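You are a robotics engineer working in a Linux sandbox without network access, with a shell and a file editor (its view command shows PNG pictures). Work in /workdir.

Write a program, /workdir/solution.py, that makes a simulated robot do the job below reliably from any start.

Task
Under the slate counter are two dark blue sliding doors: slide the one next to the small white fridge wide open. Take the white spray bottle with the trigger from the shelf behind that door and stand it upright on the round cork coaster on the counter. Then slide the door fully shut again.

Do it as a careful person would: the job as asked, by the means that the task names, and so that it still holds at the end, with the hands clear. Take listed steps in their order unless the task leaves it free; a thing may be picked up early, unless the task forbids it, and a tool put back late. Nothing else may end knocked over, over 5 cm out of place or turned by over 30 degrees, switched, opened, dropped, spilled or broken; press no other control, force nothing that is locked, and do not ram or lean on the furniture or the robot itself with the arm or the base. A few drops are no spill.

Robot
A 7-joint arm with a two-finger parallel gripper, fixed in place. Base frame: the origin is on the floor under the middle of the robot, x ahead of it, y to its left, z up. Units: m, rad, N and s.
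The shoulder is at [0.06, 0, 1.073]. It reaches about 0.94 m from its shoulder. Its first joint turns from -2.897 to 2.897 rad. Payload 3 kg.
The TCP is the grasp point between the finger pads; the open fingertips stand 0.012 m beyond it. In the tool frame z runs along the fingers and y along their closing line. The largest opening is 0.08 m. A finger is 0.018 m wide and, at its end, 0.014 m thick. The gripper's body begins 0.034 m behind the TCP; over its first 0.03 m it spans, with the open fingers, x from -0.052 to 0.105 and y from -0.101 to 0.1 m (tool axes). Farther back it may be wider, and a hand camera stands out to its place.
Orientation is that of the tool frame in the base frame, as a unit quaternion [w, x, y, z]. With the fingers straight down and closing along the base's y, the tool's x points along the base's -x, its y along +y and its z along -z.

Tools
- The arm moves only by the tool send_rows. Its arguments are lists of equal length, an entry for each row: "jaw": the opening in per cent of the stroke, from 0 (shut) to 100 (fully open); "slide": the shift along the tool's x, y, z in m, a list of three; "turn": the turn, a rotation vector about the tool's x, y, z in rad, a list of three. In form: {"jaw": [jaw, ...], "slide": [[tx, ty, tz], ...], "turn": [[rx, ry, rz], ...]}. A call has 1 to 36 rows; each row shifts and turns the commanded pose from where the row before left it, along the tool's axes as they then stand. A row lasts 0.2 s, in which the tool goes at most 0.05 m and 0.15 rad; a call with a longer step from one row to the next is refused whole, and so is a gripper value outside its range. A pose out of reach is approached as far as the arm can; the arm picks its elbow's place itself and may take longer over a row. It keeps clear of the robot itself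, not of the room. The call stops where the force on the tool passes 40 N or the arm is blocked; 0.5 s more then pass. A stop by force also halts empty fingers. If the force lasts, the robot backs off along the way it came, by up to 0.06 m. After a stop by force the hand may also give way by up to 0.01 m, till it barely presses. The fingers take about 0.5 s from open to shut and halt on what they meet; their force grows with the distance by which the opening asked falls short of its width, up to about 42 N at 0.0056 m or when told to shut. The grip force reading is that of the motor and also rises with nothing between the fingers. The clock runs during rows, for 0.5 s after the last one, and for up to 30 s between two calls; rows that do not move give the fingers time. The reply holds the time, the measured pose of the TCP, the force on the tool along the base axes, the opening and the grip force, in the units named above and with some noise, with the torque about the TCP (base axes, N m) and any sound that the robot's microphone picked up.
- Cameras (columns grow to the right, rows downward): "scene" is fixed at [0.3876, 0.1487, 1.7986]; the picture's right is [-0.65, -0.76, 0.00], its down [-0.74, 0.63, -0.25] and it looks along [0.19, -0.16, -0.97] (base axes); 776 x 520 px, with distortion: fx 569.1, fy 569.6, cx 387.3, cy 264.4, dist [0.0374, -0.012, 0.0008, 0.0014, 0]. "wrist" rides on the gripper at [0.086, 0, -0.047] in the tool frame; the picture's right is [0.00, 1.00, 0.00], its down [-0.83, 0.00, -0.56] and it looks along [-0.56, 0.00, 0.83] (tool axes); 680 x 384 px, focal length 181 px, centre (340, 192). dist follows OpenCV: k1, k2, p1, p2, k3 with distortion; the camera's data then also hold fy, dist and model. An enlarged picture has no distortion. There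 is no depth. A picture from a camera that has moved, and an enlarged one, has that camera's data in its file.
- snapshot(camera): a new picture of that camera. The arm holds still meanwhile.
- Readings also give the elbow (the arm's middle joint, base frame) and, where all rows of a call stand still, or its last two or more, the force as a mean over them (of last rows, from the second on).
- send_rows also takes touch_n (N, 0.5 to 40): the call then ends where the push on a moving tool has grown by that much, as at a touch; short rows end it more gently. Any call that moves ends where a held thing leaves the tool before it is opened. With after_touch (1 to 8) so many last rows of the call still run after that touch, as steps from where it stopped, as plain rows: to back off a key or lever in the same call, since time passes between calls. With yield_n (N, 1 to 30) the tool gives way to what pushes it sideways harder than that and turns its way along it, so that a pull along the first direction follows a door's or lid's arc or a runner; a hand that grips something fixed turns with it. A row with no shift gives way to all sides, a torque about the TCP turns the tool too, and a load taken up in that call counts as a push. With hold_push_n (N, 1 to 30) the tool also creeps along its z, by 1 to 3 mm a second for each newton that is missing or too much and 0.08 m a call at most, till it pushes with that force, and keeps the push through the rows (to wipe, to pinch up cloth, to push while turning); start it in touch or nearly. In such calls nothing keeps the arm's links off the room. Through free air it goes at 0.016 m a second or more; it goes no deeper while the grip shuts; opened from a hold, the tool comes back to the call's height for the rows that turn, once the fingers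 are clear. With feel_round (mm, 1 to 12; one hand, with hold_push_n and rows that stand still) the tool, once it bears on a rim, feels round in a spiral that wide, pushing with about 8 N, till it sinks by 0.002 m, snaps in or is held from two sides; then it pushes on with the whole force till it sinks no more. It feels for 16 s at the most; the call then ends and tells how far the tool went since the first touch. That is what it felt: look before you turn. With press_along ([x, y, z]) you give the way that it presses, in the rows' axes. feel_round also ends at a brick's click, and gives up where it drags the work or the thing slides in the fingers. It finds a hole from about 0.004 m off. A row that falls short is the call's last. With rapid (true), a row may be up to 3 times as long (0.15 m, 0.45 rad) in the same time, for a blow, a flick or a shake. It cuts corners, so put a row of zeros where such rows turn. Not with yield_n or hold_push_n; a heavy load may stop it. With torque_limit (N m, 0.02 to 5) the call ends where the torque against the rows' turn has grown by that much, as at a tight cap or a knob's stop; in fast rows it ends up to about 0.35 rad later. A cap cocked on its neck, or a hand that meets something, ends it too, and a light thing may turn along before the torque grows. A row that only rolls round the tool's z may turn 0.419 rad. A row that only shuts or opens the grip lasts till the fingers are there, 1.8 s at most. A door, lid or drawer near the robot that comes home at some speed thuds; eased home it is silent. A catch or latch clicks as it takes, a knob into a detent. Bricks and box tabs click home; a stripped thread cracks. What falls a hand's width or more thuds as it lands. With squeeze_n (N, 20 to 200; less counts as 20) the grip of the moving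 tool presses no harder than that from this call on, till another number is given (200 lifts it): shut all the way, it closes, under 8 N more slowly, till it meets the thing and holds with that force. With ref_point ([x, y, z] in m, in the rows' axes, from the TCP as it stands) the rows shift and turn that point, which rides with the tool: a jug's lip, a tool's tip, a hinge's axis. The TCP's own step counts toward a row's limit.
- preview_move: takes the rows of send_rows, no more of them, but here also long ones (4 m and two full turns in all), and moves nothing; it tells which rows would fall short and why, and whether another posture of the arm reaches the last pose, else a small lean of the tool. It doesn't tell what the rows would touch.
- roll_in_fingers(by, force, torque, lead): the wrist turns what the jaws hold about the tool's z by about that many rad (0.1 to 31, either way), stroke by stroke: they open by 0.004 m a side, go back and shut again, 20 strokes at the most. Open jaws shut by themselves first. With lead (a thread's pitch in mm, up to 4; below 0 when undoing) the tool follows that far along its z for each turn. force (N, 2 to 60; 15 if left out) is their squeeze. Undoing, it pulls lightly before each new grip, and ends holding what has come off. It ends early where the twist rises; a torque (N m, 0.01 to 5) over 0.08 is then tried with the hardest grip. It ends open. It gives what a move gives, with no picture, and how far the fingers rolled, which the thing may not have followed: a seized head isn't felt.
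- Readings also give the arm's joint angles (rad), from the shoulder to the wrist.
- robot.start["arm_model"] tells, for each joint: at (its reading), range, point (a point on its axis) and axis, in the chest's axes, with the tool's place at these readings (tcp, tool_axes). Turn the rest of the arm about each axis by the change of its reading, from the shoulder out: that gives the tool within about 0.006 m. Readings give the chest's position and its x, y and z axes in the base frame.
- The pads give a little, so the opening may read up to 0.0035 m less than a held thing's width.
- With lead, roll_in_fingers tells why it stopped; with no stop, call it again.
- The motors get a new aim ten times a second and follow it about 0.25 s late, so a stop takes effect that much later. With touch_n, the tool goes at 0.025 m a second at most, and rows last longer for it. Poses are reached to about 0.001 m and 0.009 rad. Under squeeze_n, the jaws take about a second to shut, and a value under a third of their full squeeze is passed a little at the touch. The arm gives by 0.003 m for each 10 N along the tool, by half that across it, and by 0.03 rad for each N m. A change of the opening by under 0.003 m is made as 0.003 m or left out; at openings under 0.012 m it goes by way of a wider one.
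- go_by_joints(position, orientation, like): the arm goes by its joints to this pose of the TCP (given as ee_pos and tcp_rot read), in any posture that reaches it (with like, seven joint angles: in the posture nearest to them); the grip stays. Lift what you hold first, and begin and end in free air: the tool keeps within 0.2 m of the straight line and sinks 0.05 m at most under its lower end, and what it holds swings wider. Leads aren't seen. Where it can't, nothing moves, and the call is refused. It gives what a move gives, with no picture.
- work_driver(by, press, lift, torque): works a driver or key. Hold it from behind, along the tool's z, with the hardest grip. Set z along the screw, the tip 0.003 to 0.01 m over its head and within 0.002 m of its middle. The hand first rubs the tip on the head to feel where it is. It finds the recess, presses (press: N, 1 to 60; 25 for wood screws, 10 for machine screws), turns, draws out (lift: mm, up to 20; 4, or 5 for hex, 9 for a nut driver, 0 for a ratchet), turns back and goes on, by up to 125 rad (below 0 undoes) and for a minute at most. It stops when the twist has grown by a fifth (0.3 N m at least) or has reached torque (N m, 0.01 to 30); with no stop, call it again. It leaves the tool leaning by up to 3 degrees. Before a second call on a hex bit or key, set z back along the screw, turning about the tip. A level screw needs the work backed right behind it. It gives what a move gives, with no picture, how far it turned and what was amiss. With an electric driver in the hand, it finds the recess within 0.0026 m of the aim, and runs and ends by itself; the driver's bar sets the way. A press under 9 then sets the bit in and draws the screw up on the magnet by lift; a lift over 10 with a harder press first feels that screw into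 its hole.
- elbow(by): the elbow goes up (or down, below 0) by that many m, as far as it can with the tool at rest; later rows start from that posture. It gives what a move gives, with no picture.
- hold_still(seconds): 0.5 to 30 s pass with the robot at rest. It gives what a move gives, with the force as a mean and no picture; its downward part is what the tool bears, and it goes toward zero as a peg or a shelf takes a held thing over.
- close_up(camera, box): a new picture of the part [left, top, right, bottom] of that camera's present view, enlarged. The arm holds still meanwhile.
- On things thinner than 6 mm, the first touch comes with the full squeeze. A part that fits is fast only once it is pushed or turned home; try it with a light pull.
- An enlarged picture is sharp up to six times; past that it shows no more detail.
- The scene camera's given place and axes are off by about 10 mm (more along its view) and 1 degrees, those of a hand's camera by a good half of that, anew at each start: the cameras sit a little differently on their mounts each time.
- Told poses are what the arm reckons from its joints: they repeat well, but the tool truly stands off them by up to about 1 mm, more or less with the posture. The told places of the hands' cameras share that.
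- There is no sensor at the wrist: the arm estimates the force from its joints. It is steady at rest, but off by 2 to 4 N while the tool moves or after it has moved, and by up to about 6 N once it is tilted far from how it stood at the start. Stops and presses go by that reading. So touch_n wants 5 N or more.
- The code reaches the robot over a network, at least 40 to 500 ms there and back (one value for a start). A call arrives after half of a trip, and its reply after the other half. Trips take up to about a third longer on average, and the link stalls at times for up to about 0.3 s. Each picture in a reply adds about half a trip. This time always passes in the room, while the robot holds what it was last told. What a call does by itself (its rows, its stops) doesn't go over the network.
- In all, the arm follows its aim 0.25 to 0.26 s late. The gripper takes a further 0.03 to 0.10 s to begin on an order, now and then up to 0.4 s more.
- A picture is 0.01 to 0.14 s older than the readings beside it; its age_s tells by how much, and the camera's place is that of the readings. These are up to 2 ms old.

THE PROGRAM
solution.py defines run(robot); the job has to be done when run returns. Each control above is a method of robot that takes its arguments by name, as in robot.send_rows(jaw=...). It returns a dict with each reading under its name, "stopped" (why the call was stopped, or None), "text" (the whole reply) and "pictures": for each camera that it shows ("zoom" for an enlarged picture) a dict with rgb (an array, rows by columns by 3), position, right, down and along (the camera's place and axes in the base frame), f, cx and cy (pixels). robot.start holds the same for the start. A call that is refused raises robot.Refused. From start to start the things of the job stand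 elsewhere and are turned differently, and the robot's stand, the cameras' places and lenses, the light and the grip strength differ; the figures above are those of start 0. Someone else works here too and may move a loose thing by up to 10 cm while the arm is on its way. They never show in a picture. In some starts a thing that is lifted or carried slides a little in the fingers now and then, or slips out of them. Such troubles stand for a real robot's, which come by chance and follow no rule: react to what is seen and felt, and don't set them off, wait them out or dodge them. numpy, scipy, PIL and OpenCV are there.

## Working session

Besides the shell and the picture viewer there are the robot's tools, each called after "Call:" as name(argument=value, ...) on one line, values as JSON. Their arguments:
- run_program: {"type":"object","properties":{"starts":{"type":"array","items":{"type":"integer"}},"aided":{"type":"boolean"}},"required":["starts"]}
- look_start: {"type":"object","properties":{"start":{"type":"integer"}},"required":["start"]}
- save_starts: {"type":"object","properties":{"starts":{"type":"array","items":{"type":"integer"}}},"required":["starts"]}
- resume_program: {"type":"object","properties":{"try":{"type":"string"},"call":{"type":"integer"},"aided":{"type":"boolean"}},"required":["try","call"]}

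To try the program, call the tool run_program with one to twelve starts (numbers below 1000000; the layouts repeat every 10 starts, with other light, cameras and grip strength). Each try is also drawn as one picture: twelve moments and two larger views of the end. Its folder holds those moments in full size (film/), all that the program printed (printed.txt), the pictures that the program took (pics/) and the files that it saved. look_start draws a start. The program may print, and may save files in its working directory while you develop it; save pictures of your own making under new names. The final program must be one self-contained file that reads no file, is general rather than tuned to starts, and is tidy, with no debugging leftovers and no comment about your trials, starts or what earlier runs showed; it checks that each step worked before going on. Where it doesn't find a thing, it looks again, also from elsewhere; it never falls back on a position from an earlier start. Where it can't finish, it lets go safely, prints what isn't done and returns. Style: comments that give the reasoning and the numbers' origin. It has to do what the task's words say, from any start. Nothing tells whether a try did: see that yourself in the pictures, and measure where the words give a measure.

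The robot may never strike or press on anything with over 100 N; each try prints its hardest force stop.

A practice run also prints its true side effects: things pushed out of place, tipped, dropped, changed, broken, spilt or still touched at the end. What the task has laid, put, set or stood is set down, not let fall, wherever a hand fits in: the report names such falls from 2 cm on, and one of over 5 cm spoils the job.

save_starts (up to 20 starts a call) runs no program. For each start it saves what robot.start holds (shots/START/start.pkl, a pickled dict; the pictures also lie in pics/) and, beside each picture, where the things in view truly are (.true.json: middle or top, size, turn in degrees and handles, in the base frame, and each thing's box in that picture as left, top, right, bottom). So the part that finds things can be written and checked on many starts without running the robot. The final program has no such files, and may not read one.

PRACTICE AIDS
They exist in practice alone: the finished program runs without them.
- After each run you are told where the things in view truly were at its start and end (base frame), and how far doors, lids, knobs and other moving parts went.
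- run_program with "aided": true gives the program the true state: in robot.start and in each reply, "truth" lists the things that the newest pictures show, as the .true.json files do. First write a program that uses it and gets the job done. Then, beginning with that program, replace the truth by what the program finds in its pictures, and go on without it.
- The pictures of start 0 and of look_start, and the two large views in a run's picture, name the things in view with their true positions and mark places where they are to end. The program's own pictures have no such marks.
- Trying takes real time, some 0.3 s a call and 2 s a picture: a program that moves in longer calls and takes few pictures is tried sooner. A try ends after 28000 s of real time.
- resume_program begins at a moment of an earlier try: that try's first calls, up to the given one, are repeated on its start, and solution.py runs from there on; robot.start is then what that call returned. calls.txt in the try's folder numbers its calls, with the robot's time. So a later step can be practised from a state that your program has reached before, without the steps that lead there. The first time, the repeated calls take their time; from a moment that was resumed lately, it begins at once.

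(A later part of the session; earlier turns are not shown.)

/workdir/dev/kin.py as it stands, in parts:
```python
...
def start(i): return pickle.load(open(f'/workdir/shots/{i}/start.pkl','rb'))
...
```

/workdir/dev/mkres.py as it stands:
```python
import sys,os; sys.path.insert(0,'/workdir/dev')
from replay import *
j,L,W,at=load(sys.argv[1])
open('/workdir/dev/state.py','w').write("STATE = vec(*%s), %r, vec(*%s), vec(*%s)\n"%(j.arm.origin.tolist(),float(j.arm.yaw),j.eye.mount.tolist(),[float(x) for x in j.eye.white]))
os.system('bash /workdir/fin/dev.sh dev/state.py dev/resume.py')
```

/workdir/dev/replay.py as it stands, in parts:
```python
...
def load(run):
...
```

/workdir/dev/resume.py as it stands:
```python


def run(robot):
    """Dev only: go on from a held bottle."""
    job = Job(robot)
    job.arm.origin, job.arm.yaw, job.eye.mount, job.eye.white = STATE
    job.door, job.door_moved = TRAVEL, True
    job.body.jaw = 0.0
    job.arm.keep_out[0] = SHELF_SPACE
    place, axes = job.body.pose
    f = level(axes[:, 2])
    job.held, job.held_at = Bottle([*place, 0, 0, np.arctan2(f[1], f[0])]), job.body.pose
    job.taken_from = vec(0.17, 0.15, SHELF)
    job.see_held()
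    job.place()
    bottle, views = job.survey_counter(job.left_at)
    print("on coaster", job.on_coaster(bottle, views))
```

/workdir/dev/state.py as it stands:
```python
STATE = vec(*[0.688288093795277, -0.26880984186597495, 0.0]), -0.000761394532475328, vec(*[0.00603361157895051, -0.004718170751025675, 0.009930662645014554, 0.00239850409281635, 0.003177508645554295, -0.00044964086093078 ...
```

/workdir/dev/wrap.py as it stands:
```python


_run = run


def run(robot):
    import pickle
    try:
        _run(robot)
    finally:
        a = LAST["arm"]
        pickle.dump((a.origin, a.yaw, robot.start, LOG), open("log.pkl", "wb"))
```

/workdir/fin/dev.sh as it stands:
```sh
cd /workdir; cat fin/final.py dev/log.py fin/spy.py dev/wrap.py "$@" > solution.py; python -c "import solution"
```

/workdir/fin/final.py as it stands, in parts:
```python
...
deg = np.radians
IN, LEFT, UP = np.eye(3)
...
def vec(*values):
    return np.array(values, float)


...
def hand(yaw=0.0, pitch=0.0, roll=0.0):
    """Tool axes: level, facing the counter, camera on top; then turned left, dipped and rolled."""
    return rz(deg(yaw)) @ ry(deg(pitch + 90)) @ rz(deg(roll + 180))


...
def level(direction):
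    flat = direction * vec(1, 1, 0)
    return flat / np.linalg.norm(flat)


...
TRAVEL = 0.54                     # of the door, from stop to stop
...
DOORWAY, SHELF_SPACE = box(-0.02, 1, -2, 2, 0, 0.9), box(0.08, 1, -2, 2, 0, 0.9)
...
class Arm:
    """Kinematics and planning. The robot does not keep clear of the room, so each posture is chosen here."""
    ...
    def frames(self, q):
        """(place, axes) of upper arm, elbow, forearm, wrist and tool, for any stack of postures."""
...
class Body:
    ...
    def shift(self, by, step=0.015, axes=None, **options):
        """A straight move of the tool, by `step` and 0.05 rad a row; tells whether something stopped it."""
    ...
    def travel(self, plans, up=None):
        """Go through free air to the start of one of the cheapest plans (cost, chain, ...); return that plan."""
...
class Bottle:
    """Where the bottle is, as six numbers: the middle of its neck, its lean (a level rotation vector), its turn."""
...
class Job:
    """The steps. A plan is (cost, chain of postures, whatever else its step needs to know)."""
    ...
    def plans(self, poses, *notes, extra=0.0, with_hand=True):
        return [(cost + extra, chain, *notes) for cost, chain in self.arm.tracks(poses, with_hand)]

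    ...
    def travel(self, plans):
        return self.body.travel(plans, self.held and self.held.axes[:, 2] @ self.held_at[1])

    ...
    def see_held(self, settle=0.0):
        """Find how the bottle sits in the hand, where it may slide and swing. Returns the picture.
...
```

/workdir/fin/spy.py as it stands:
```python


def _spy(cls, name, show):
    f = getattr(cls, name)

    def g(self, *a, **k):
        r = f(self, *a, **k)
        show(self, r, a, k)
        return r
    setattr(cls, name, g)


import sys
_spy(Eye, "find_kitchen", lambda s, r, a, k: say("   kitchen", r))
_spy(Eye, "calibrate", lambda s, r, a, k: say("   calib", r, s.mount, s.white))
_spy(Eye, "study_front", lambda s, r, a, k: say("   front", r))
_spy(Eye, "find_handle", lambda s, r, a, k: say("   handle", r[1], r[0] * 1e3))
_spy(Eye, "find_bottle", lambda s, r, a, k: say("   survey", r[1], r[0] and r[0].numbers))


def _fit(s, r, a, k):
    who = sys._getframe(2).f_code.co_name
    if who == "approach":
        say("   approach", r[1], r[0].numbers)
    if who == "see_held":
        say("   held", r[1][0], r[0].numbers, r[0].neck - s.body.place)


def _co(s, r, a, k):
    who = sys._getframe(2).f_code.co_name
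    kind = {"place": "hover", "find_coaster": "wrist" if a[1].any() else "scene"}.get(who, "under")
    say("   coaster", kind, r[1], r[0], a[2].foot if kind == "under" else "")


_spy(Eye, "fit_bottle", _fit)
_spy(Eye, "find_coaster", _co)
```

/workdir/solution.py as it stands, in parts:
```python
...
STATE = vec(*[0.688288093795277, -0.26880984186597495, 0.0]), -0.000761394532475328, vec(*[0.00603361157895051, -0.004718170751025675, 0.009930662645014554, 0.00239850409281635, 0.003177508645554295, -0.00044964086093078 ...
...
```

```bash
cd /workdir; grep -v BOTTLE runs/034_start3375/trace.txt | cut -c1-175 | head -110
```

```text
1 snapshot
       COASTER [0.0885 0.2869 0.913 ] yaw 213.0 tilt 0 [0.91 0.92] rel [0.0686 0.1295 0.2525]
   held 0.97 [ 0.0223  0.1579  0.655   0.0148  0.021  -0.1557] [ 0.0024  0.0005 -0.0055]
2 snapshot
   coaster scene 0.94 [0.074 0.282 0.916] 
3 send_ro 154.5 [-0.0829  0.3083  0.6449] F [ 2.6 -2.7 -5.3] gap 0.0296 ff 20.4 q [-0.67  1.29  0.35  1.95  1.97  1.35 -0.22] cl 0.148 sl 0.44 {}  
   dev [-0.06  0.02  0.05 -0.01 -0.04 -0.04 -0.02] miss 0.0 n 15
4 send_ro 158.2 [-0.2167  0.3703  0.6609] F [ 2.3 -3.8 -5.5] gap 0.0296 ff 20.9 q [-0.54  1.17  0.21  2.1   1.47  1.42 -0.11] cl 0.137 sl 0.56 {}  
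   dev [-0.11  0.01  0.08  0.01 -0.06 -0.09  0.01] miss 0.0 n 15
5 send_ro 161.5 [-0.3205  0.3369  0.7175] F [ 1.8 -2.8 -5. ] gap 0.0296 ff 21.2 q [-0.46  0.98  0.07  2.2   0.95  1.56 -0.02] cl 0.103 sl 0.74 {}  
   dev [-0.15  0.    0.12  0.01 -0.08 -0.09  0.04] miss 0.0 n 13
6 go_by_j 162.6 [-0.3206  0.337   0.7177] F [ 1.7 -1.9 -3.3] gap 0.0296 ff 21.0 q [-0.31  0.98 -0.05  2.19  1.03  1.65 -0.07] cl 0.103 sl 0.74 off 0.01  
7 send_ro 165.7 [-0.3888  0.2687  0.802 ] F [ 1.6 -1.5 -5. ] gap 0.0293 ff 20.8 q [-0.23  0.76 -0.16  2.25  0.52  1.8  -0.04] cl 0.071 sl 0.79 {}  
   dev [-0.01 -0.    0.01 -0.   -0.   -0.    0.01] miss 0.0 n 12
8 send_ro 168.7 [-0.4175  0.1866  0.9044] F [ 1.9 -1.1 -5.5] gap 0.0293 ff 20.9 q [-0.16  0.51 -0.19  2.28  0.02  1.99 -0.1 ] cl 0.052 sl 0.76 {}  
   dev [-0.04 -0.    0.03  0.   -0.01  0.    0.01] miss 0.0 n 12
9 send_ro 172.2 [-0.4219  0.1024  0.9251] F [ 1.7  0.6 -7.1] gap 0.0289 ff 21.2 q [-0.09  0.42 -0.14  2.36 -0.5   1.92 -0.24] cl 0.060 sl 0.68 {}  
   dev [-0. -0.  0.  0. -0. -0.  0.] miss 0.0 n 14
10 send_ro 174.7 [-0.3835  0.043   0.9626] F [ 0.6  0.4 -7.4] gap 0.0289 ff 21.6 q [-0.06  0.3  -0.13  2.42 -0.87  1.88 -0.36] cl 0.110 sl 0.62 {}  
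   dev [ 0.3  -0.   -0.3   0.01  0.04 -0.06 -0.05] miss 0.0 n 9
11 go_by_j 175.7 [-0.3837  0.0429  0.9626] F [ 1.1  1.2 -7.5] gap 0.0289 ff 21.7 q [-0.13  0.3  -0.06  2.41 -0.88  1.9  -0.35] cl 0.111 sl 0.62 off 0.02  
12 send_ro 178.2 [-0.3191  0.0243  1.0114] F [ 3.7  0.9 -7.2] gap 0.0289 ff 20.9 q [-0.09  0.16 -0.03  2.46 -1.18  1.84 -0.49] cl 0.120 sl 0.57 {}  
   dev [ 0.55 -0.03 -0.56  0.    0.04 -0.08 -0.03] miss 0.0 n 9
13 go_by_j 179.2 [-0.3191  0.0241  1.0112] F [ 1.7  0.8 -7.5] gap 0.0289 ff 21.1 q [-0.18  0.16  0.06  2.46 -1.19  1.85 -0.49] cl 0.119 sl 0.57 off 0.01  
14 send_ro 181.3 [-0.2736  0.0408  1.0858] F [ 3.   2.2 -8.5] gap 0.0289 ff 21.2 q [-0.13 -0.06  0.1   2.53 -1.38  1.78 -0.67] cl 0.117 sl 0.51 {}  
   dev [ 0.28  0.   -0.27 -0.   -0.01  0.02  0.  ] miss 0.0 n 6
15 send_ro 183.4 [-0.218   0.0964  1.1546] F [ 1.9 -0.7 -7.9] gap 0.0265 ff 21.0 q [-0.06 -0.23  0.16  2.53 -1.51  1.67 -0.85] cl 0.120 sl 0.50 {}  
   dev [ 0.55  0.07 -0.51 -0.01 -0.07  0.15  0.01] miss 0.0 n 7
16 send_ro 187.9 [-0.0465  0.3222  1.1658] F [ 2.2 -1.2 -8.2] gap 0.0265 ff 20.9 q [ 0.1   0.01  0.32  2.24 -1.78  1.41 -0.88] cl 0.139 sl 0.80 {}  
   dev [ 0.04 -0.   -0.04  0.01 -0.   -0.    0.01] miss 0.0 n 19
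17 send_ro 192.4 [-0.0072  0.6041  1.1808] F [ 3.9 -1.2 -4.7] gap 0.0265 ff 21.0 q [ 0.27  0.23  0.44  1.93 -2.05  1.16 -0.93] cl 0.154 sl 0.82 {}  
   dev [ 0.1  -0.01 -0.11 -0.01  0.02 -0.02  0.  ] miss 0.0 n 19
18 hold_st 195.1 [-0.0071  0.6038  1.1808] F [ 3.9 -1.1 -4.7] gap 0.0265 ff 21.1 q [ 0.27  0.23  0.44  1.94 -2.05  1.16 -0.93] cl 0.154 sl 0.82   
19 snapshot
   held 0.97 [-0.0225  0.607   1.176  -0.1513  0.0556 -0.5065] [-0.0154  0.0032 -0.0048]
   coaster wrist 0.0 [0.194 0.258 0.916] 
20 send_ro 198.7 [0.0099 0.6717 1.2652] F [ 2.6 -1.2 -6.3] gap 0.0265 ff 20.9 q [ 0.27  0.27  0.47  1.7  -2.09  0.93 -0.89] cl 0.158 sl 0.77 {}  
   dev [ 0.28 -0.06 -0.34 -0.01  0.06 -0.07  0.05] miss 0.0 n 7
21 go_by_j 199.7 [0.0099 0.6717 1.2649] F [ 2.6 -0.8 -5.6] gap 0.0265 ff 21.4 q [ 0.22  0.28  0.53  1.7  -2.1   0.94 -0.9 ] cl 0.158 sl 0.76 off 0.03  
22 send_ro 201.6 [0.0322 0.677  1.3203] F [ 2.2 -1.3 -6. ] gap 0.0265 ff 20.9 q [ 0.16  0.29  0.52  1.54 -2.16  0.63 -0.94] cl 0.159 sl 0.70 {}  
   dev [ 0.47 -0.19 -0.64 -0.04  0.14 -0.17  0.15] miss 0.0 n 6
23 go_by_j 202.4 [0.032  0.6772 1.3201] F [ 2.1 -1.3 -5.8] gap 0.0265 ff 20.8 q [ 0.16  0.29  0.52  1.54 -2.16  0.63 -0.94] cl 0.159 sl 0.70 off 0.06  
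24 go_by_j 203.3 [0.032  0.6772 1.3202] F [ 2.1 -1.3 -5.8] gap 0.0265 ff 20.9 q [ 0.16  0.29  0.52  1.54 -2.16  0.63 -0.94] cl 0.159 sl 0.70 off 0.06  
25 go_by_j 204.2 [0.032  0.6772 1.3201] F [ 2.1 -1.3 -5.8] gap 0.0265 ff 21.3 q [ 0.16  0.29  0.52  1.54 -2.16  0.63 -0.94] cl 0.159 sl 0.70 off 0.06  
26 send_ro 206.2 [0.0529 0.668  1.349 ] F [ 1.7 -1.6 -5.5] gap 0.0265 ff 20.7 q [ 0.12  0.34  0.51  1.4  -2.19  0.44 -0.96] cl 0.156 sl 0.67 {}  
   dev [ 0.25 -0.07 -0.34 -0.02  0.06 -0.08  0.09] miss 0.0 n 6
27 go_by_j 207.3 [0.0532 0.6682 1.3492] F [ 2.9 -2.3 -6.5] gap 0.0265 ff 21.1 q [ 0.02  0.36  0.63  1.41 -2.21  0.47 -0.99] cl 0.157 sl 0.65 off 0.02  
28 go_by_j 208.3 [0.0537 0.6684 1.3485] F [ 3.1 -0.4 -6.6] gap 0.0265 ff 21.5 q [-0.03  0.38  0.7   1.41 -2.22  0.48 -1.  ] cl 0.157 sl 0.64 off 0.04  
29 go_by_j 209.3 [0.0538 0.6681 1.3485] F [ 2.4 -3.1 -5.5] gap 0.0265 ff 21.1 q [-0.1   0.4   0.8   1.42 -2.24  0.51 -1.03] cl 0.158 sl 0.62 off 0.01  
30 send_ro 211.4 [0.0782 0.6119 1.3731] F [ 0.3 -1.2 -6.3] gap 0.0265 ff 21.2 q [-0.2   0.41  0.78  1.32 -2.3   0.28 -0.99] cl 0.159 sl 0.56 {}  
   dev [ 0.24 -0.15 -0.38 -0.04  0.04 -0.12  0.19] miss 0.0 n 6
31 go_by_j 212.4 [0.0787 0.612  1.3727] F [ 4.7 -2.6 -7.2] gap 0.0265 ff 20.9 q [-0.25  0.44  0.86  1.33 -2.31  0.3  -1.02] cl 0.158 sl 0.56 off 0.06  
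32 go_by_j 213.5 [0.0784 0.6115 1.373 ] F [ 2.  -3.6 -4.9] gap 0.0265 ff 20.8 q [-0.35  0.48  1.    1.35 -2.32  0.34 -1.09] cl 0.157 sl 0.54 off 0.01  
33 go_by_j 214.5 [0.0785 0.612  1.3727] F [ 1.8 -1.8 -4.1] gap 0.0265 ff 20.5 q [-0.38  0.51  1.07  1.36 -2.33  0.36 -1.12] cl 0.157 sl 0.53 off 0.08  
34 send_ro 216.6 [0.1026 0.5    1.3761] F [ 2.4 -4.2 -4.3] gap 0.0265 ff 21.5 q [-0.62  0.56  1.16  1.31 -2.52  0.13 -0.99] cl 0.146 sl 0.34 {}  
   dev [ 0.12 -0.2  -0.27 -0.07 -0.09 -0.12  0.34] miss 0.0 n 7
35 go_by_j 217.6 [0.1035 0.4998 1.3758] F [ 2.4 -3.4 -5.2] gap 0.0265 ff 21.0 q [-0.66  0.6   1.23  1.33 -2.49  0.15 -1.08] cl 0.144 sl 0.38 off 0.05  
36 go_by_j 218.6 [0.1034 0.4997 1.376 ] F [ 3.1 -2.5 -5.1] gap 0.0265 ff 20.9 q [-0.69  0.65  1.3   1.35 -2.46  0.18 -1.17] cl 0.142 sl 0.40 off 0.06  
37 go_by_j 219.5 [0.1034 0.5001 1.3758] F [ 1.9 -1.8 -4.1] gap 0.0265 ff 21.1 q [-0.72  0.7   1.36  1.37 -2.44  0.21 -1.25] cl 0.141 sl 0.42 off 0.06  
38 send_ro 222.4 [0.1075 0.3295 1.3419] F [ 3.6 -1.6 -4.6] gap 0.0246 ff 21.0 q [-1.07  0.93  1.57  1.46 -2.58  0.07 -1.36] cl 0.128 sl 0.28 {}  
   dev [ 0.   -0.05 -0.03 -0.02 -0.08 -0.02  0.13] miss 0.0 n 11
39 go_by_j 223.5 [0.1076 0.3292 1.3418] F [ 2.6 -1.2 -6.3] gap 0.0246 ff 20.9 q [-1.07  0.98  1.6   1.48 -2.51  0.1  -1.48] cl 0.127 sl 0.35 off 0.00  
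40 send_ro 227.1 [0.0641 0.1166 1.2703] F [ 3.5 -2.  -5. ] gap 0.0246 ff 21.1 q [-1.44  1.23  1.65  1.61 -2.52 -0.02 -1.7 ] cl 0.143 sl 0.34 {}  
   dev [-0.    0.   -0.    0.01  0.05  0.   -0.05] miss 0.0 n 15
41 send_ro 231.2 [-0.0503 -0.0974  1.1788] F [ 4.5 -1.4 -5.4] gap 0.0246 ff 20.9 q [-1.83  1.47  1.61  1.73 -2.59 -0.1  -1.87] cl 0.172 sl 0.26 {}  
   dev [-0.    0.02 -0.    0.01  0.07  0.   -0.08] miss 0.0 n 17
42 go_by_j 232.3 [-0.0501 -0.0973  1.1785] F [ 4.5 -1.4 -5.5] gap 0.0246 ff 21.0 q [-1.83  1.47  1.61  1.73 -2.59 -0.1  -1.87] cl 0.172 sl 0.26 off 0.08  
43 go_by_j 233.1 [-0.05   -0.0973  1.1785] F [ 4.5 -1.4 -5.5] gap 0.0246 ff 21.3 q [-1.83  1.47  1.61  1.73 -2.59 -0.1  -1.87] cl 0.172 sl 0.26 off 0.08  
44 go_by_j 234.0 [-0.05   -0.0973  1.1785] F [ 4.5 -1.4 -5.5] gap 0.0246 ff 20.9 q [-1.83  1.47  1.61  1.73 -2.59 -0.1  -1.87] cl 0.172 sl 0.26 off 0.08  
45 hold_st 236.7 [-0.05   -0.0973  1.1785] F [ 4.5 -1.4 -5.4] gap 0.0246 ff 20.9 q [-1.83  1.47  1.61  1.73 -2.59 -0.1  -1.87] cl 0.172 sl 0.26   
46 snapshot
   held 0.95 [-0.0663 -0.0925  1.1478  0.1136  0.0116 -0.1996] [-0.0163  0.0048 -0.0307]
   coaster wrist 0.23 [0.092 0.282 0.916] 
47 send_ro 241.2 [0.0385 0.0547 1.2817] F [ 2.1 -4.5 -6. ] gap 0.0246 ff 21.2 q [-1.57  1.4   1.8   1.79 -2.57  0.28 -1.92] cl 0.159 sl 0.29 {}  
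   dev [ 0.02  0.13  0.05  0.03  0.11  0.06 -0.23] miss 0.0 n 13
48 go_by_j 242.2 [0.0384 0.0543 1.2818] F [ 2.8 -0.3 -6.2] gap 0.0246 ff 21.4 q [-1.59  1.31  1.76  1.76 -2.64  0.23 -1.77] cl 0.156 sl 0.23 off 0.02  
49 go_by_j 243.2 [0.0386 0.0547 1.2813] F [ 3.4 -0.7 -5.5] gap 0.0246 ff 21.2 q [-1.6   1.26  1.75  1.75 -2.68  0.21 -1.68] cl 0.154 sl 0.19 off 0.01  
50 send_ro 246.3 [0.084  0.2379 1.3049] F [ 2.5 -1.6 -5.7] gap 0.0246 ff 20.8 q [-1.34  1.15  1.79  1.84 -2.71  0.61 -1.56] cl 0.134 sl 0.16 {}  
   dev [ 0.01  0.07  0.03  0.01 -0.    0.03 -0.07] miss 0.0 n 12
51 go_by_j 248.1 [0.0844 0.2379 1.3045] F [ 3.  -0.6 -5.9] gap 0.0246 ff 20.8 q [-1.4   0.61  1.58  1.77 -2.8   0.4  -0.91] cl 0.142 sl 0.06 off 0.58  
52 send_ro 251.4 [0.061  0.4346 1.2567] F [ 1.4 -1.7 -6.4] gap 0.0246 ff 21.7 q [-1.1   0.47  1.53  1.94 -2.64  0.73 -0.89] cl 0.144 sl 0.23 {}  
   dev [ 0.   -0.03 -0.02 -0.    0.   -0.01  0.03] miss 0.0 n 13
53 send_ro 254.4 [-0.0207  0.5809  1.2061] F [ 2.3 -1.8 -6. ] gap 0.0246 ff 20.3 q [-0.82  0.4   1.52  2.1  -2.46  1.06 -0.9 ] cl 0.157 sl 0.41 {}  
   dev [ 0.   -0.02 -0.01  0.    0.01 -0.01  0.01] miss 0.0 n 11
54 hold_st 257.1 [-0.0206  0.5808  1.2061] F [ 2.2 -1.1 -5.7] gap 0.0246 ff 20.8 q [-0.82  0.4   1.52  2.1  -2.46  1.06 -0.89] cl 0.157 sl 0.40   
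55 snapshot
   held 0.97 [-0.0353  0.5804  1.1754 -0.0221 -0.028  -0.2107] [-0.0146 -0.0004 -0.0307]
   coaster wrist 0.97 [0.088 0.286 0.916] 
56 send_ro 264.4 [0.1009 0.278  1.1948] F [ 1.5 -0.2 -5.8] gap 0.0242 ff 21.4 q [-0.96  0.49  1.25  1.93 -2.41  1.12 -0.96] cl 0.141 sl 0.45 {}  
   dev [ 0.   -0.01 -0.    0.    0.   -0.    0.  ] miss 0.0 n 22
57 hold_st 267.1 [0.101  0.278  1.1946] F [ 1.5 -0.2 -5.9] gap 0.0242 ff 21.2 q [-0.96  0.49  1.25  1.93 -2.41  1.12 -0.96] cl 0.141 sl 0.45   
58 snapshot
   held 0.95 [ 0.0858  0.2875  1.1648  0.0105  0.0474 -0.7252] [-0.0152  0.0096 -0.0298]
   coaster hover 0.0 [0.114 0.264 0.916] 
59 send_ro 270.7 [0.1022 0.2768 1.1558] F [ 1.9 -0.6 -6.6] gap 0.0242 ff 21.3 q [-0.9   0.55  1.18  1.97 -2.52  1.22 -0.88] cl 0.138 sl 0.35 {'touch_n': 8}  
60 snapshot
   held 0.95 [ 0.0885  0.2853  1.125   0.001  -0.0022 -0.7317] [-0.0137  0.0085 -0.0308]
61 send_ro 273.1 [0.1022 0.2773 1.1469] F [ 1.3 -0.1 -4.9] gap 0.0242 ff 21.4 q [-0.88  0.56  1.17  1.98 -2.53  1.24 -0.87] cl 0.137 sl 0.33 {'touch_n': 8}  
62 send_ro 275.8 [0.1021 0.2776 1.1353] F [ 2.5 -2.7 -2.3] gap 0.0242 ff 20.7 q [-0.87  0.59  1.16  1.98 -2.55  1.26 -0.86] cl 0.136 sl 0.31 {'touch_n': 6} stopped in row 10: 
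63 snapshot
   held 0.95 [ 0.0887  0.2869  1.1045  0.0065 -0.0135 -0.7308] [-0.0134  0.0093 -0.0308]
64 send_ro 278.7 [0.1021 0.2775 1.1353] F [ 1.6 -2.2  1.7] gap 0.0386 ff 0.1 q [-0.87  0.59  1.16  1.98 -2.55  1.26 -0.86] cl 0.136 sl 0.31 {}  
65 send_ro 279.6 [0.1021 0.2775 1.1353] F [ 1.7 -2.1  1.8] gap 0.0390 ff 0.0 q [-0.87  0.59  1.16  1.98 -2.55  1.26 -0.86] cl 0.136 sl 0.31 {}  
66 send_ro 283.9 [0.086  0.2885 1.104 ] F [ 2.4 -0.4  1.6] gap 0.0394 ff 0.1 q [-0.84  0.59  1.13  2.05 -2.56  1.33 -0.81] cl 0.130 sl 0.30 {}  
67 send_ro 285.4 [0.0861 0.2884 1.1041] F [ 2.3 -0.4  1.6] gap 0.0394 ff 0.1 q [-0.84  0.59  1.13  2.05 -2.56  1.33 -0.81] cl 0.130 sl 0.30 {}  
68 send_ro 286.3 [0.0862 0.2885 1.1014] F [2.  0.5 1.5] gap 0.0394 ff 0.0 q [-0.84  0.59  1.13  2.05 -2.56  1.33 -0.81] cl 0.127 sl 0.30 {'touch_n': 8}  
69 send_ro 287.9 [0.0862 0.2886 1.1014] F [1.9 0.5 1.6] gap 0.0651 ff 0.1 q [-0.84  0.59  1.13  2.05 -2.56  1.33 -0.81] cl 0.128 sl 0.30 {}  
70 send_ro 290.0 [0.035  0.3183 1.0867] F [ 2.5 -0.7  0.7] gap 0.0651 ff 0.0 q [-0.87  0.5   1.2   2.22 -2.48  1.42 -0.74] cl 0.125 sl 0.38 {}  
71 go_by_j 291.2 [0.0292 0.3194 1.1353] F [ 1.8 -0.5  0.4] gap 0.0651 ff 0.1 q [-1.05  0.42  1.39  2.21 -2.38  1.3  -0.82] cl 0.147 sl 0.49 off 0.08  
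72 go_by_j 292.5 [-0.0192  0.3471  1.1347] F [ 3.3 -0.9  2.1] gap 0.0651 ff 0.0 q [-1.22  0.44  1.64  2.35 -2.33  1.41 -0.83] cl 0.140 sl 0.53 off 0.07  
```

```bash
cd /workdir; cat > dev/creep.py <<'E'
import sys,pickle,numpy as np
from scipy.spatial.transform import Rotation
np.set_printoptions(precision=4,suppress=True,linewidth=200)
o,y,s,L=pickle.load(open('runs/%s/log.pkl'%sys.argv[1],'rb'))
last=None;dist=0
for i,(name,r,p,q,gap) in enumerate(L):
    R=Rotation.from_quat(np.roll(q,-1)).as_matrix(); p=np.array(p)
    if last is not None: dist+=np.linalg.norm(p-last)
    last=p
    T={t['name']:t for t in r.get('truth') or []}
    b=T.get('desengordurante bottle'); t=T.get('desengordurante bottle trigger')
    if 'time' not in r: continue
    print(i+1,name[:7],r['time'],'d %.2f'%dist,'gap %.4f'%gap,'pitch %.1f roll %.1f'%(-np.degrees(np.arcsin(R[2,2])),np.degrees(np.arcsin(R[2,1]))),
       *( ['centre',(np.array(b['centre'])-p)@R,'tilt',b['tilt']] if b else []), *(['trig',(np.array(t['centre'])-p)@R] if t else []))
E
python dev/creep.py 034_start3375 | head -60
```

```text
Traceback (most recent call last):
  File "/workdir/dev/creep.py", line 4, in <module>
    o,y,s,L=pickle.load(open('runs/%s/log.pkl'%sys.argv[1],'rb'))
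                        ~~~~^^^^^^^^^^^^^^^^^^^^^^^^^^^^^^^^^^^^
FileNotFoundError: [Errno 2] No such file or directory: 'runs/034_start3375/log.pkl'
```

```bash
cd /workdir; echo 'cd /workdir; cat fin/final.py dev/log.py fin/spy.py "$@" dev/wrap.py > solution.py; python -c "import solution"' > fin/dev.sh; python - <<'E'
import re,numpy as np,solution as S,pickle
from solution import *
arm=Arm(pickle.load(open('shots/0/start.pkl','rb'))); arm.yaw=STATE[1]
last=None;d=0
for l in open('runs/034_start3375/trace.txt'):
    A=[np.array(x.split(),float) for x in re.findall(r'\[([-0-9. e]+)\]',l)]
    if ' gap ' in l:
        w=l.split(); p=A[0]; R=arm.frames(A[2])[-1][1]; gap=re.search(r'gap (\S+)',l)[1]
        d+=0 if last is None else np.linalg.norm(p-last); last=p
        head='%s %s %s d %.2f gap %s pitch %.1f roll %.1f'%(w[0],w[1],w[2],d,gap,-np.degrees(np.arcsin(R[2,2])),np.degrees(np.arcsin(R[2,1])))
    if 'BOTTLE' in l and last is not None:
        print(head,np.round(A[2]@R,4),re.search(r'tilt \S+',l)[0])
E
```

```text
3 send_ro 154.5 d 0.00 gap 0.0296 pitch -3.5 roll 1.1 [-0.06   -0.0017 -0.0003] tilt 1
4 send_ro 158.2 d 0.15 gap 0.0296 pitch -3.1 roll 0.7 [-0.06   -0.0017 -0.0001] tilt 1
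5 send_ro 161.5 d 0.27 gap 0.0296 pitch -3.3 roll 1.3 [-0.0605 -0.0019 -0.0007] tilt 2
6 go_by_j 162.6 d 0.27 gap 0.0296 pitch -3.3 roll 1.4 [-0.0598 -0.0016  0.0002] tilt 2
7 send_ro 165.7 d 0.40 gap 0.0293 pitch -3.2 roll 0.7 [-0.064  -0.0023 -0.0012] tilt 1
8 send_ro 168.7 d 0.53 gap 0.0293 pitch -3.3 roll 0.8 [-0.0635 -0.0024 -0.0001] tilt 3
9 send_ro 172.2 d 0.62 gap 0.0289 pitch -2.9 roll 1.0 [-0.0639 -0.0026 -0.0054] tilt 3
10 send_ro 174.7 d 0.70 gap 0.0289 pitch -3.0 roll 0.8 [-0.0643 -0.0024 -0.0063] tilt 3
12 send_ro 178.2 d 0.78 gap 0.0289 pitch -3.0 roll 0.5 [-0.0642 -0.0021 -0.006 ] tilt 3
14 send_ro 181.3 d 0.87 gap 0.0289 pitch -3.0 roll 0.6 [-0.0636 -0.0023 -0.0058] tilt 3
15 send_ro 183.4 d 0.98 gap 0.0265 pitch -3.3 roll 0.5 [-0.0641 -0.0021 -0.0099] tilt 4
16 send_ro 187.9 d 1.26 gap 0.0265 pitch -3.2 roll 0.7 [-0.0644 -0.0027 -0.0092] tilt 4
17 send_ro 192.4 d 1.55 gap 0.0265 pitch -3.5 roll 1.0 [-0.0642 -0.002  -0.011 ] tilt 4
20 send_ro 198.7 d 1.66 gap 0.0265 pitch -3.9 roll -8.9 [-0.0637 -0.0019 -0.0098] tilt 10
22 send_ro 201.6 d 1.72 gap 0.0265 pitch -4.0 roll -8.2 [-0.0638 -0.0025 -0.0099] tilt 9
23 go_by_j 202.4 d 1.72 gap 0.0265 pitch -4.0 roll -8.2 [-0.0635 -0.0025 -0.0107] tilt 9
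26 send_ro 206.2 d 1.75 gap 0.0265 pitch -4.1 roll -8.3 [-0.0636 -0.0034 -0.0104] tilt 10
28 go_by_j 208.3 d 1.76 gap 0.0265 pitch -3.7 roll -8.6 [-0.0641 -0.0026 -0.01  ] tilt 10
30 send_ro 211.4 d 1.82 gap 0.0265 pitch -4.2 roll -8.0 [-0.0634 -0.0025 -0.0106] tilt 9
31 go_by_j 212.4 d 1.82 gap 0.0265 pitch -3.8 roll -8.1 [-0.0643 -0.0029 -0.0093] tilt 9
32 go_by_j 213.5 d 1.82 gap 0.0265 pitch -3.9 roll -7.7 [-0.0634 -0.0032 -0.0103] tilt 9
33 go_by_j 214.5 d 1.82 gap 0.0265 pitch -3.8 roll -7.9 [-0.0643 -0.0035 -0.01  ] tilt 9
34 send_ro 216.6 d 1.94 gap 0.0265 pitch -3.9 roll -8.3 [-0.0636 -0.0024 -0.01  ] tilt 9
35 go_by_j 217.6 d 1.94 gap 0.0265 pitch -3.8 roll -7.9 [-0.0643 -0.0032 -0.0106] tilt 9
38 send_ro 222.4 d 2.11 gap 0.0246 pitch -4.1 roll -8.0 [-0.0827  0.0031 -0.0252] tilt 5
40 send_ro 227.1 d 2.34 gap 0.0246 pitch -3.8 roll -8.4 [-0.0822  0.0035 -0.0246] tilt 5
41 send_ro 231.2 d 2.60 gap 0.0246 pitch -3.8 roll -8.2 [-0.0828  0.0027 -0.0244] tilt 5
47 send_ro 241.2 d 2.81 gap 0.0246 pitch -4.6 roll -2.1 [-0.0819  0.003  -0.0245] tilt 2
48 go_by_j 242.2 d 2.81 gap 0.0246 pitch -4.6 roll -1.8 [-0.0821  0.0033 -0.0243] tilt 2
49 go_by_j 243.2 d 2.81 gap 0.0246 pitch -4.9 roll -1.9 [-0.0824  0.0028 -0.025 ] tilt 2
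50 send_ro 246.3 d 3.00 gap 0.0246 pitch -5.0 roll -1.8 [-0.082   0.0034 -0.0247] tilt 2
51 go_by_j 248.1 d 3.00 gap 0.0246 pitch -4.3 roll -2.1 [-0.0828  0.0036 -0.0242] tilt 2
52 send_ro 251.4 d 3.20 gap 0.0246 pitch -4.9 roll -1.8 [-0.0819  0.0031 -0.0246] tilt 2
53 send_ro 254.4 d 3.38 gap 0.0246 pitch -4.7 roll -1.5 [-0.0823  0.0031 -0.0249] tilt 2
56 send_ro 264.4 d 3.70 gap 0.0242 pitch -3.1 roll -3.3 [-0.0825  0.004  -0.025 ] tilt 3
59 send_ro 270.7 d 3.74 gap 0.0242 pitch -5.7 roll -3.6 [-0.0828  0.0029 -0.0244] tilt 0
59 send_ro 270.7 d 3.74 gap 0.0242 pitch -5.7 roll -3.6 [-0.0828  0.0038 -0.0239] tilt 0
61 send_ro 273.1 d 3.75 gap 0.0242 pitch -5.8 roll -3.6 [-0.0817  0.0028 -0.0256] tilt 0
62 send_ro 275.8 d 3.76 gap 0.0242 pitch -5.6 roll -4.1 [-0.0823  0.0034 -0.0243] tilt 0
64 send_ro 278.7 d 3.76 gap 0.0386 pitch -5.6 roll -4.1 [-0.0816 -0.0012 -0.0245] tilt 2
66 send_ro 283.9 d 3.80 gap 0.0394 pitch -5.7 roll -3.9 [-0.053   0.0015 -0.0025] tilt 0
```

```bash
cd /workdir; cat > dev/pitch.py <<'E'


def run(robot):
    """Dev only: carry with the hand at a fixed pitch."""
    job = Job(robot)
    job.arm.origin, job.arm.yaw, job.eye.mount, job.eye.white = STATE
    job.door, job.door_moved = TRAVEL, True
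    body = job.body
    body.jaw = 0.0
    job.arm.keep_out[0] = SHELF_SPACE
    place, axes = body.pose
    f = level(axes[:, 2])
    yaw = np.degrees(np.arctan2(f[1], f[0]))
    job.held, job.held_at = Bottle([*place, 0, 0, deg(yaw)]), body.pose
    job.see_held()
    body.shift(np.zeros(3), axes=hand(yaw, PITCH))
    up = UP @ hand(0, PITCH)
    for p in (vec(-0.01, 0.6, 1.18), vec(-0.05, -0.1, 1.18), vec(-0.01, 0.6, 1.18), vec(0.09, 0.28, 1.17)):
        body.travel([plan for y in (0, -15, -30) for plan in job.plans([(p, hand(y, PITCH))])], up)
        job.see_held()
E
echo "PITCH = 0" > dev/p.py; python dev/mkres.py 033_start3375 >/dev/null; bash fin/dev.sh dev/state.py dev/p.py dev/pitch.py
```

```text
(no output)
```

Call:
resume_program(try="033_start3375", call=95, aided=true)

```text
start 3375: the program ran to its end; ended at 190 s after 25 calls; force stops 0; side effects: degreaser is still touched; picture: runs/035_start3375/film.png
truly, at the start (base frame, m): shelf cupboard sliding door middle [0.708, 0.02, 0.441], slid to 0.0 (shut 0.0, open 0.54); cork coaster middle [0.777, 0.018, 0.913], turned 123.0 degrees
truly, at the end (base frame, m): shelf cupboard sliding door middle [0.708, 0.56, 0.441], slid to 0.54 (shut 0.0, open 0.54); desengordurante bottle middle [0.783, 0.012, 1.106], turned -129.0 degrees; cork coaster middle [0.777, 0.018, 0.913], turned 123.0 degrees; desengordurante bottle trigger middle [0.807, 0.041, 1.196], turned to -0.0 degrees (shut 0.0, open 20.0); lid middle [0.97, 0.27, 1.143], turned -110.0 degrees; salt crock lid middle [1.06, 0.07, 1.025], turned 180.0 degrees; small basket middle [1.06, -0.1, 0.985], turned 180.0 degrees; dish soap bottle middle [0.97, 0.27, 1.029], turned -110.0 degrees; salt crock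 middle [1.06, 0.07, 0.945], turned 180.0 degrees
truly, parts that move: shelf cupboard sliding door slides from 0 (shut) to 540 (open) mm: 0 at the start, 0 to 540 on the way, 540 at the end; desengordurante bottle trigger turns from 0 (shut) to 20 (open) degrees: -0 at the start, -0 to -0 on the way, -0 at the end
```

```bash
cd /workdir; python dev/creep.py 035_start3375 | cut -c1-130; grep held runs/035_start3375/trace.txt
```

```text
2 send_ro 150.4 d 0.00 gap 0.0300 pitch 0.1 roll 0.2 centre [-0.0553 -0.0023  0.0009] tilt 2 trig [ 0.0338 -0.039   0.0096]
3 go_by_j 152.8 d 0.17 gap 0.0296 pitch 0.0 roll 0.0 centre [-0.0589 -0.0022  0.0005] tilt 2 trig [ 0.0311 -0.0385  0.01  ]
4 go_by_j 154.6 d 0.32 gap 0.0293 pitch -0.2 roll -0.0 centre [-0.0643 -0.0024  0.0016] tilt 0 trig [ 0.0257 -0.038   0.0076]
5 go_by_j 156.3 d 0.45 gap 0.0289 pitch 0.1 roll -0.2 centre [-0.0637 -0.002   0.003 ] tilt 0 trig [ 0.0262 -0.0388  0.0095]
6 go_by_j 158.1 d 0.59 gap 0.0289 pitch 0.2 roll 0.0 centre [-0.0641 -0.0028  0.0035] tilt 0 trig [ 0.0259 -0.0386  0.0089]
7 go_by_j 159.4 d 0.66 gap 0.0289 pitch 0.2 roll -0.0 centre [-0.0636 -0.0027  0.0031] tilt 0 trig [ 0.0264 -0.0382  0.009 ]
8 go_by_j 160.9 d 0.78 gap 0.0289 pitch -0.0 roll 0.0 centre [-0.0639 -0.0025  0.0034] tilt 0 trig [ 0.0261 -0.0384  0.009 ]
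9 go_by_j 162.4 d 0.91 gap 0.0289 pitch -0.0 roll 0.0 centre [-0.0642 -0.0028  0.0035] tilt 0 trig [ 0.0268 -0.0384  0.0094]
10 go_by_j 164.4 d 1.12 gap 0.0289 pitch -0.0 roll 0.0 centre [-0.0642 -0.0022  0.0036] tilt 0 trig [ 0.0258 -0.0382  0.0096]
11 go_by_j 166.7 d 1.41 gap 0.0289 pitch 0.0 roll 0.0 centre [-0.0643 -0.003   0.004 ] tilt 0 trig [ 0.0257 -0.039   0.0095]
12 go_by_j 167.9 d 1.55 gap 0.0289 pitch -0.2 roll 0.1 centre [-0.0645 -0.0028  0.0039] tilt 0 trig [ 0.0265 -0.0393  0.0096]
14 go_by_j 170.9 d 1.90 gap 0.0289 pitch -0.0 roll 0.0 centre [-0.0638 -0.0028  0.0038] tilt 0 trig [ 0.0262 -0.0394  0.01  ]
15 go_by_j 173.4 d 2.20 gap 0.0289 pitch -0.0 roll 0.0 centre [-0.0643 -0.0023  0.0044] tilt 0 trig [ 0.0267 -0.0386  0.0094]
16 go_by_j 175.1 d 2.45 gap 0.0289 pitch -0.1 roll -0.0 centre [-0.0637 -0.0022  0.0044] tilt 0 trig [ 0.0263 -0.0383  0.0093]
18 go_by_j 179.1 d 2.73 gap 0.0289 pitch 0.0 roll 0.0 centre [-0.0644 -0.003   0.0037] tilt 0 trig [ 0.0266 -0.0394  0.0092]
19 go_by_j 181.1 d 3.01 gap 0.0289 pitch -0.0 roll 0.0 centre [-0.0637 -0.0024  0.0036] tilt 0 trig [ 0.0263 -0.0385  0.0086]
20 go_by_j 183.2 d 3.27 gap 0.0289 pitch 0.0 roll 0.0 centre [-0.064  -0.0032  0.0028] tilt 0 trig [ 0.026  -0.039   0.0088]
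21 go_by_j 184.9 d 3.48 gap 0.0289 pitch 0.1 roll 0.2 centre [-0.0638 -0.0031  0.0025] tilt 0 trig [ 0.0264 -0.0385  0.0084]
23 go_by_j 188.6 d 3.77 gap 0.0289 pitch -0.1 roll 0.3 centre [-0.064  -0.0033  0.0035] tilt 0 trig [ 0.0262 -0.039   0.0104]
24 go_by_j 189.6 d 3.82 gap 0.0289 pitch -0.0 roll 0.2 centre [-0.0646 -0.0024  0.0038] tilt 0 trig [ 0.0265 -0.0393  0.01  ]
   held 0.97 [ 0.0221  0.1578  0.6592  0.0136  0.0141 -0.1434] [ 0.0022  0.0005 -0.0014]
   held 0.95 [-0.0073  0.5985  1.1712 -0.0055  0.0202 -0.7044] [ 0.0024  0.     -0.0083]
   held 0.94 [-0.0469 -0.0993  1.1704  0.0012  0.0207 -0.1639] [ 0.0029  0.0001 -0.0093]
   held 0.95 [-0.0083  0.5983  1.171  -0.0001  0.0228 -0.6981] [ 0.002  -0.0012 -0.0088]
   held 0.95 [ 0.0929  0.2792  1.1609 -0.0045  0.0272 -0.7087] [ 0.0028 -0.0017 -0.0087]
```

```bash
cd /workdir; python dev/mkres.py 033_start39769 >/dev/null; bash fin/dev.sh dev/state.py dev/p.py dev/pitch.py
```

```text
(no output)
```

Call:
resume_program(try="033_start39769", call=56, aided=true)

```text
start 39769: the program ran to its end; ended at 123 s after 30 calls; force stops 0; side effects: degreaser is still touched; picture: runs/036_start39769/film.png
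truly, at the start (base frame, m): shelf cupboard sliding door middle [0.658, 0.02, 0.441], slid to 0.0 (shut 0.0, open 0.54); cork coaster middle [0.829, -0.01, 0.913], turned -53.0 degrees
truly, at the end (base frame, m): shelf cupboard sliding door middle [0.658, 0.56, 0.441], slid to 0.54 (shut 0.0, open 0.54); desengordurante bottle middle [0.731, 0.013, 1.106], turned -111.0 degrees; cork coaster middle [0.829, -0.01, 0.913], turned -53.0 degrees; desengordurante bottle trigger middle [0.744, 0.047, 1.197], turned to -0.0 degrees (shut 0.0, open 20.0); lid middle [0.92, 0.27, 1.143], turned -110.0 degrees; salt crock lid middle [1.01, 0.07, 1.025], turned 180.0 degrees; small basket middle [1.01, -0.1, 0.985], turned 180.0 degrees; dish soap bottle middle [0.92, 0.27, 1.029], turned -110.0 degrees; salt crock middle [1.01, 0.07, 0.945], turned 180.0 degrees
truly, parts that move: shelf cupboard sliding door slides from 0 (shut) to 540 (open) mm: 0 at the start, 0 to 540 on the way, 540 at the end; small fridge door turns from 0 (shut) to 112 (open) degrees: 0 at the start, 0 to 0 on the way, 0 at the end; sink cupboard sliding door slides from 0 (shut) to 540 (open) mm: 0 at the start, 0 to 0 on the way, 0 at the end; desengordurante bottle trigger turns from 0 (shut) to 20 (open) degrees: -0 at the start, -0 to -0 on the way, -0 at the end
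```

```bash
cd /workdir; python dev/creep.py 036_start39769 | cut -c1-130; grep held runs/036_start39769/trace.txt; python - <<'E'
import pickle,numpy as np
from scipy.spatial.transform import Rotation
o,y,s,L=pickle.load(open('runs/033_start39769/log.pkl','rb'))
for i in range(55,72):
    name,r,p,q,gap=L[i]; R=Rotation.from_quat(np.roll(q,-1)).as_matrix()
    print(i+1,name,r.get('time'),'pitch %.1f roll %.1f'%(-np.degrees(np.arcsin(R[2,2])),np.degrees(np.arcsin(R[2,1]))),r.get('torque'),gap)
print(L[68][1]['text'])
E
```

```text
2 send_ro 78.7 d 0.00 gap 0.0304 pitch 0.1 roll -0.1 centre [-0.0534 -0.0032  0.    ] tilt 2 trig [ 0.0365 -0.0383 -0.0033]
3 go_by_j 81.0 d 0.19 gap 0.0298 pitch -0.1 roll 0.0 centre [-0.0572 -0.0023  0.0002] tilt 2 trig [ 0.0338 -0.0383 -0.0038]
4 go_by_j 82.7 d 0.32 gap 0.0295 pitch -0.0 roll -0.1 centre [-0.0611 -0.0025 -0.0011] tilt 2 trig [ 0.0299 -0.0384 -0.0036]
5 go_by_j 84.4 d 0.43 gap 0.0295 pitch 0.1 roll 0.1 centre [-0.0607 -0.0025 -0.001 ] tilt 2 trig [ 0.0293 -0.0386 -0.0039]
6 go_by_j 86.0 d 0.53 gap 0.0295 pitch -0.1 roll 0.1 centre [-0.0611 -0.0019 -0.0015] tilt 2 trig [ 0.029  -0.0383 -0.0044]
7 go_by_j 87.2 d 0.57 gap 0.0295 pitch -0.1 roll 0.0 centre [-0.061  -0.0032 -0.0016] tilt 2 trig [ 0.03   -0.0386 -0.0042]
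8 go_by_j 89.0 d 0.73 gap 0.0288 pitch -0.0 roll 0.0 centre [-0.0646 -0.0029  0.0023] tilt 0 trig [ 0.0264 -0.0385 -0.0033]
9 go_by_j 90.6 d 0.87 gap 0.0288 pitch 0.1 roll -0.0 centre [-0.0644 -0.0031  0.0015] tilt 0 trig [ 0.0266 -0.0388 -0.0036]
10 go_by_j 92.0 d 0.99 gap 0.0288 pitch 0.1 roll 0.1 centre [-0.0634 -0.0026  0.0025] tilt 0 trig [ 0.0267 -0.0397 -0.0035]
11 go_by_j 93.3 d 1.10 gap 0.0288 pitch 0.0 roll 0.0 centre [-0.0634 -0.0027  0.0022] tilt 0 trig [ 0.0266 -0.0397 -0.0036]
12 go_by_j 95.4 d 1.21 gap 0.0288 pitch -0.1 roll -0.0 centre [-0.0639 -0.0023  0.0025] tilt 0 trig [ 0.0261 -0.0387 -0.0037]
13 go_by_j 96.9 d 1.65 gap 0.0288 pitch -0.0 roll 0.2 centre [-0.0643 -0.0032  0.0026] tilt 0 trig [ 0.0258 -0.0395 -0.0032]
14 go_by_j 98.0 d 1.79 gap 0.0288 pitch 0.1 roll 0.2 centre [-0.0645 -0.0026  0.0027] tilt 0 trig [ 0.0256 -0.0393 -0.0033]
16 go_by_j 101.6 d 1.97 gap 0.0288 pitch 0.2 roll -0.1 centre [-0.0643 -0.0029  0.0021] tilt 0 trig [ 0.0266 -0.0395 -0.0032]
17 go_by_j 103.4 d 2.20 gap 0.0288 pitch -0.0 roll 0.0 centre [-0.0636 -0.003   0.003 ] tilt 0 trig [ 0.0264 -0.0389 -0.0027]
18 go_by_j 105.2 d 2.43 gap 0.0288 pitch 0.0 roll 0.0 centre [-0.0638 -0.0024  0.0028] tilt 0 trig [ 0.0262 -0.0393 -0.003 ]
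19 go_by_j 106.8 d 2.69 gap 0.0288 pitch 0.0 roll -0.1 centre [-0.0638 -0.003   0.0026] tilt 0 trig [ 0.0261 -0.0391 -0.0025]
21 go_by_j 109.9 d 3.01 gap 0.0288 pitch 0.2 roll -0.0 centre [-0.0634 -0.0032  0.0029] tilt 0 trig [ 0.0266 -0.0395 -0.0027]
22 go_by_j 111.7 d 3.32 gap 0.0288 pitch -0.0 roll 0.0 centre [-0.0642 -0.0035  0.0027] tilt 0 trig [ 0.0258 -0.0398 -0.0025]
23 go_by_j 113.3 d 3.51 gap 0.0288 pitch -0.1 roll 0.2 centre [-0.0648 -0.0032  0.0026] tilt 0 trig [ 0.0254 -0.0395 -0.0031]
24 go_by_j 115.7 d 3.66 gap 0.0288 pitch -0.0 roll 0.0 centre [-0.0643 -0.0034  0.0025] tilt 0 trig [ 0.0257 -0.0394 -0.0033]
25 go_by_j 117.0 d 3.78 gap 0.0288 pitch 0.1 roll 0.2 centre [-0.0646 -0.0032  0.0028] tilt 0 trig [ 0.0255 -0.0388 -0.0031]
27 go_by_j 119.7 d 3.95 gap 0.0288 pitch 0.0 roll 0.0 centre [-0.0643 -0.0029  0.002 ] tilt 0 trig [ 0.0257 -0.0396 -0.0036]
28 go_by_j 121.6 d 4.10 gap 0.0288 pitch -0.0 roll 0.0 centre [-0.0646 -0.0031  0.0032] tilt 0 trig [ 0.0254 -0.039  -0.0028]
29 go_by_j 122.6 d 4.12 gap 0.0288 pitch 0.0 roll -0.1 centre [-0.0644 -0.0031  0.0024] tilt 0 trig [ 0.0255 -0.0392 -0.0033]
   held 0.96 [0.0222 0.1348 0.6598 0.0136 0.0096 0.0151] [ 0.002  -0.0006 -0.0007]
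   held 0.98 [-0.0071  0.5996  1.1692 -0.002   0.0163  0.1672] [ 0.003  -0.0001 -0.0103]
   held 0.97 [-0.0469 -0.1002  1.169   0.0039  0.0151  0.1684] [ 0.0034 -0.0003 -0.0108]
   held 0.99 [-0.0071  0.597   1.1704  0.0018  0.0207 -0.3658] [ 0.0032 -0.0029 -0.0102]
   held 0.98 [ 0.0921  0.2777  1.1605  0.0042  0.0236 -0.373 ] [ 0.0023 -0.0028 -0.0099]
56 go_by_joints 76.8 pitch -2.1 roll 0.1 [0.49, 0.38, -0.17] 0.0304
57 snapshot None pitch -2.1 roll 0.1 None 0.0304
58 snapshot None pitch -2.1 roll 0.1 None 0.0304
59 go_by_joints 81.5 pitch -3.1 roll 0.6 [0.44, 0.48, 0.0] 0.0295
60 go_by_joints 83.2 pitch -3.0 roll 0.7 [0.47, 0.71, 0.29] 0.0295
61 go_by_joints 84.9 pitch -2.9 roll 1.0 [-0.3, 0.48, 0.19] 0.0295
62 go_by_joints 86.7 pitch -2.8 roll 0.6 [-0.1, 0.21, 0.1] 0.0295
63 go_by_joints 87.6 pitch -2.9 roll 0.5 [-0.09, 0.19, -0.09] 0.0295
64 go_by_joints 89.2 pitch -2.7 roll 0.7 [-0.14, 0.14, 0.1] 0.0291
65 go_by_joints 90.9 pitch -2.7 roll 0.9 [0.1, 0.04, 0.0] 0.0291
66 go_by_joints 92.2 pitch -2.9 roll 0.6 [0.09, 0.21, -0.06] 0.0291
67 go_by_joints 93.5 pitch -2.9 roll 0.9 [-0.01, 0.33, -0.13] 0.0291
68 go_by_joints 95.5 pitch -2.8 roll 0.9 [-0.17, 0.2, -0.57] 0.0288
69 go_by_joints 97.6 pitch -3.0 roll 0.6 [0.57, 0.06, -0.45] 0.0276
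70 snapshot None pitch -3.0 roll 0.6 None 0.0276
71 go_by_joints 99.1 pitch -3.4 roll 0.2 [0.57, -0.15, -0.16] 0.0295
72 hold_still 101.7 pitch -3.4 roll 0.4 [0.58, -0.14, -0.16] 0.0295
time: 97.6
ee_pos: [0.6777, 0.22, 1.1733]
tcp_rot: [0.047, 0.687, -0.037, 0.724]
contact_force: [2.5, -1.1, -10.1]
torque: [0.57, 0.06, -0.45]
finger_gap: 0.0276
finger_force: 0.0
joint angles: [-0.419, 0.016, 0.873, 2.178, -2.351, 0.862, -0.642]
elbow: [0.1389, 0.0338, 1.388]
chest position: [0.0001, 0.0001, 1.073]
chest axes: [[1.0, 0.0001, -0.0001], [-0.0001, 1.0, -0.0001], [0.0001, 0.0001, 1.0]]
stops so far: 1, the hardest at 40 N
stopped: the force on the tool passed its limit at 40 N (the readings are from after the stop); the commanded pose is now the measured one
```

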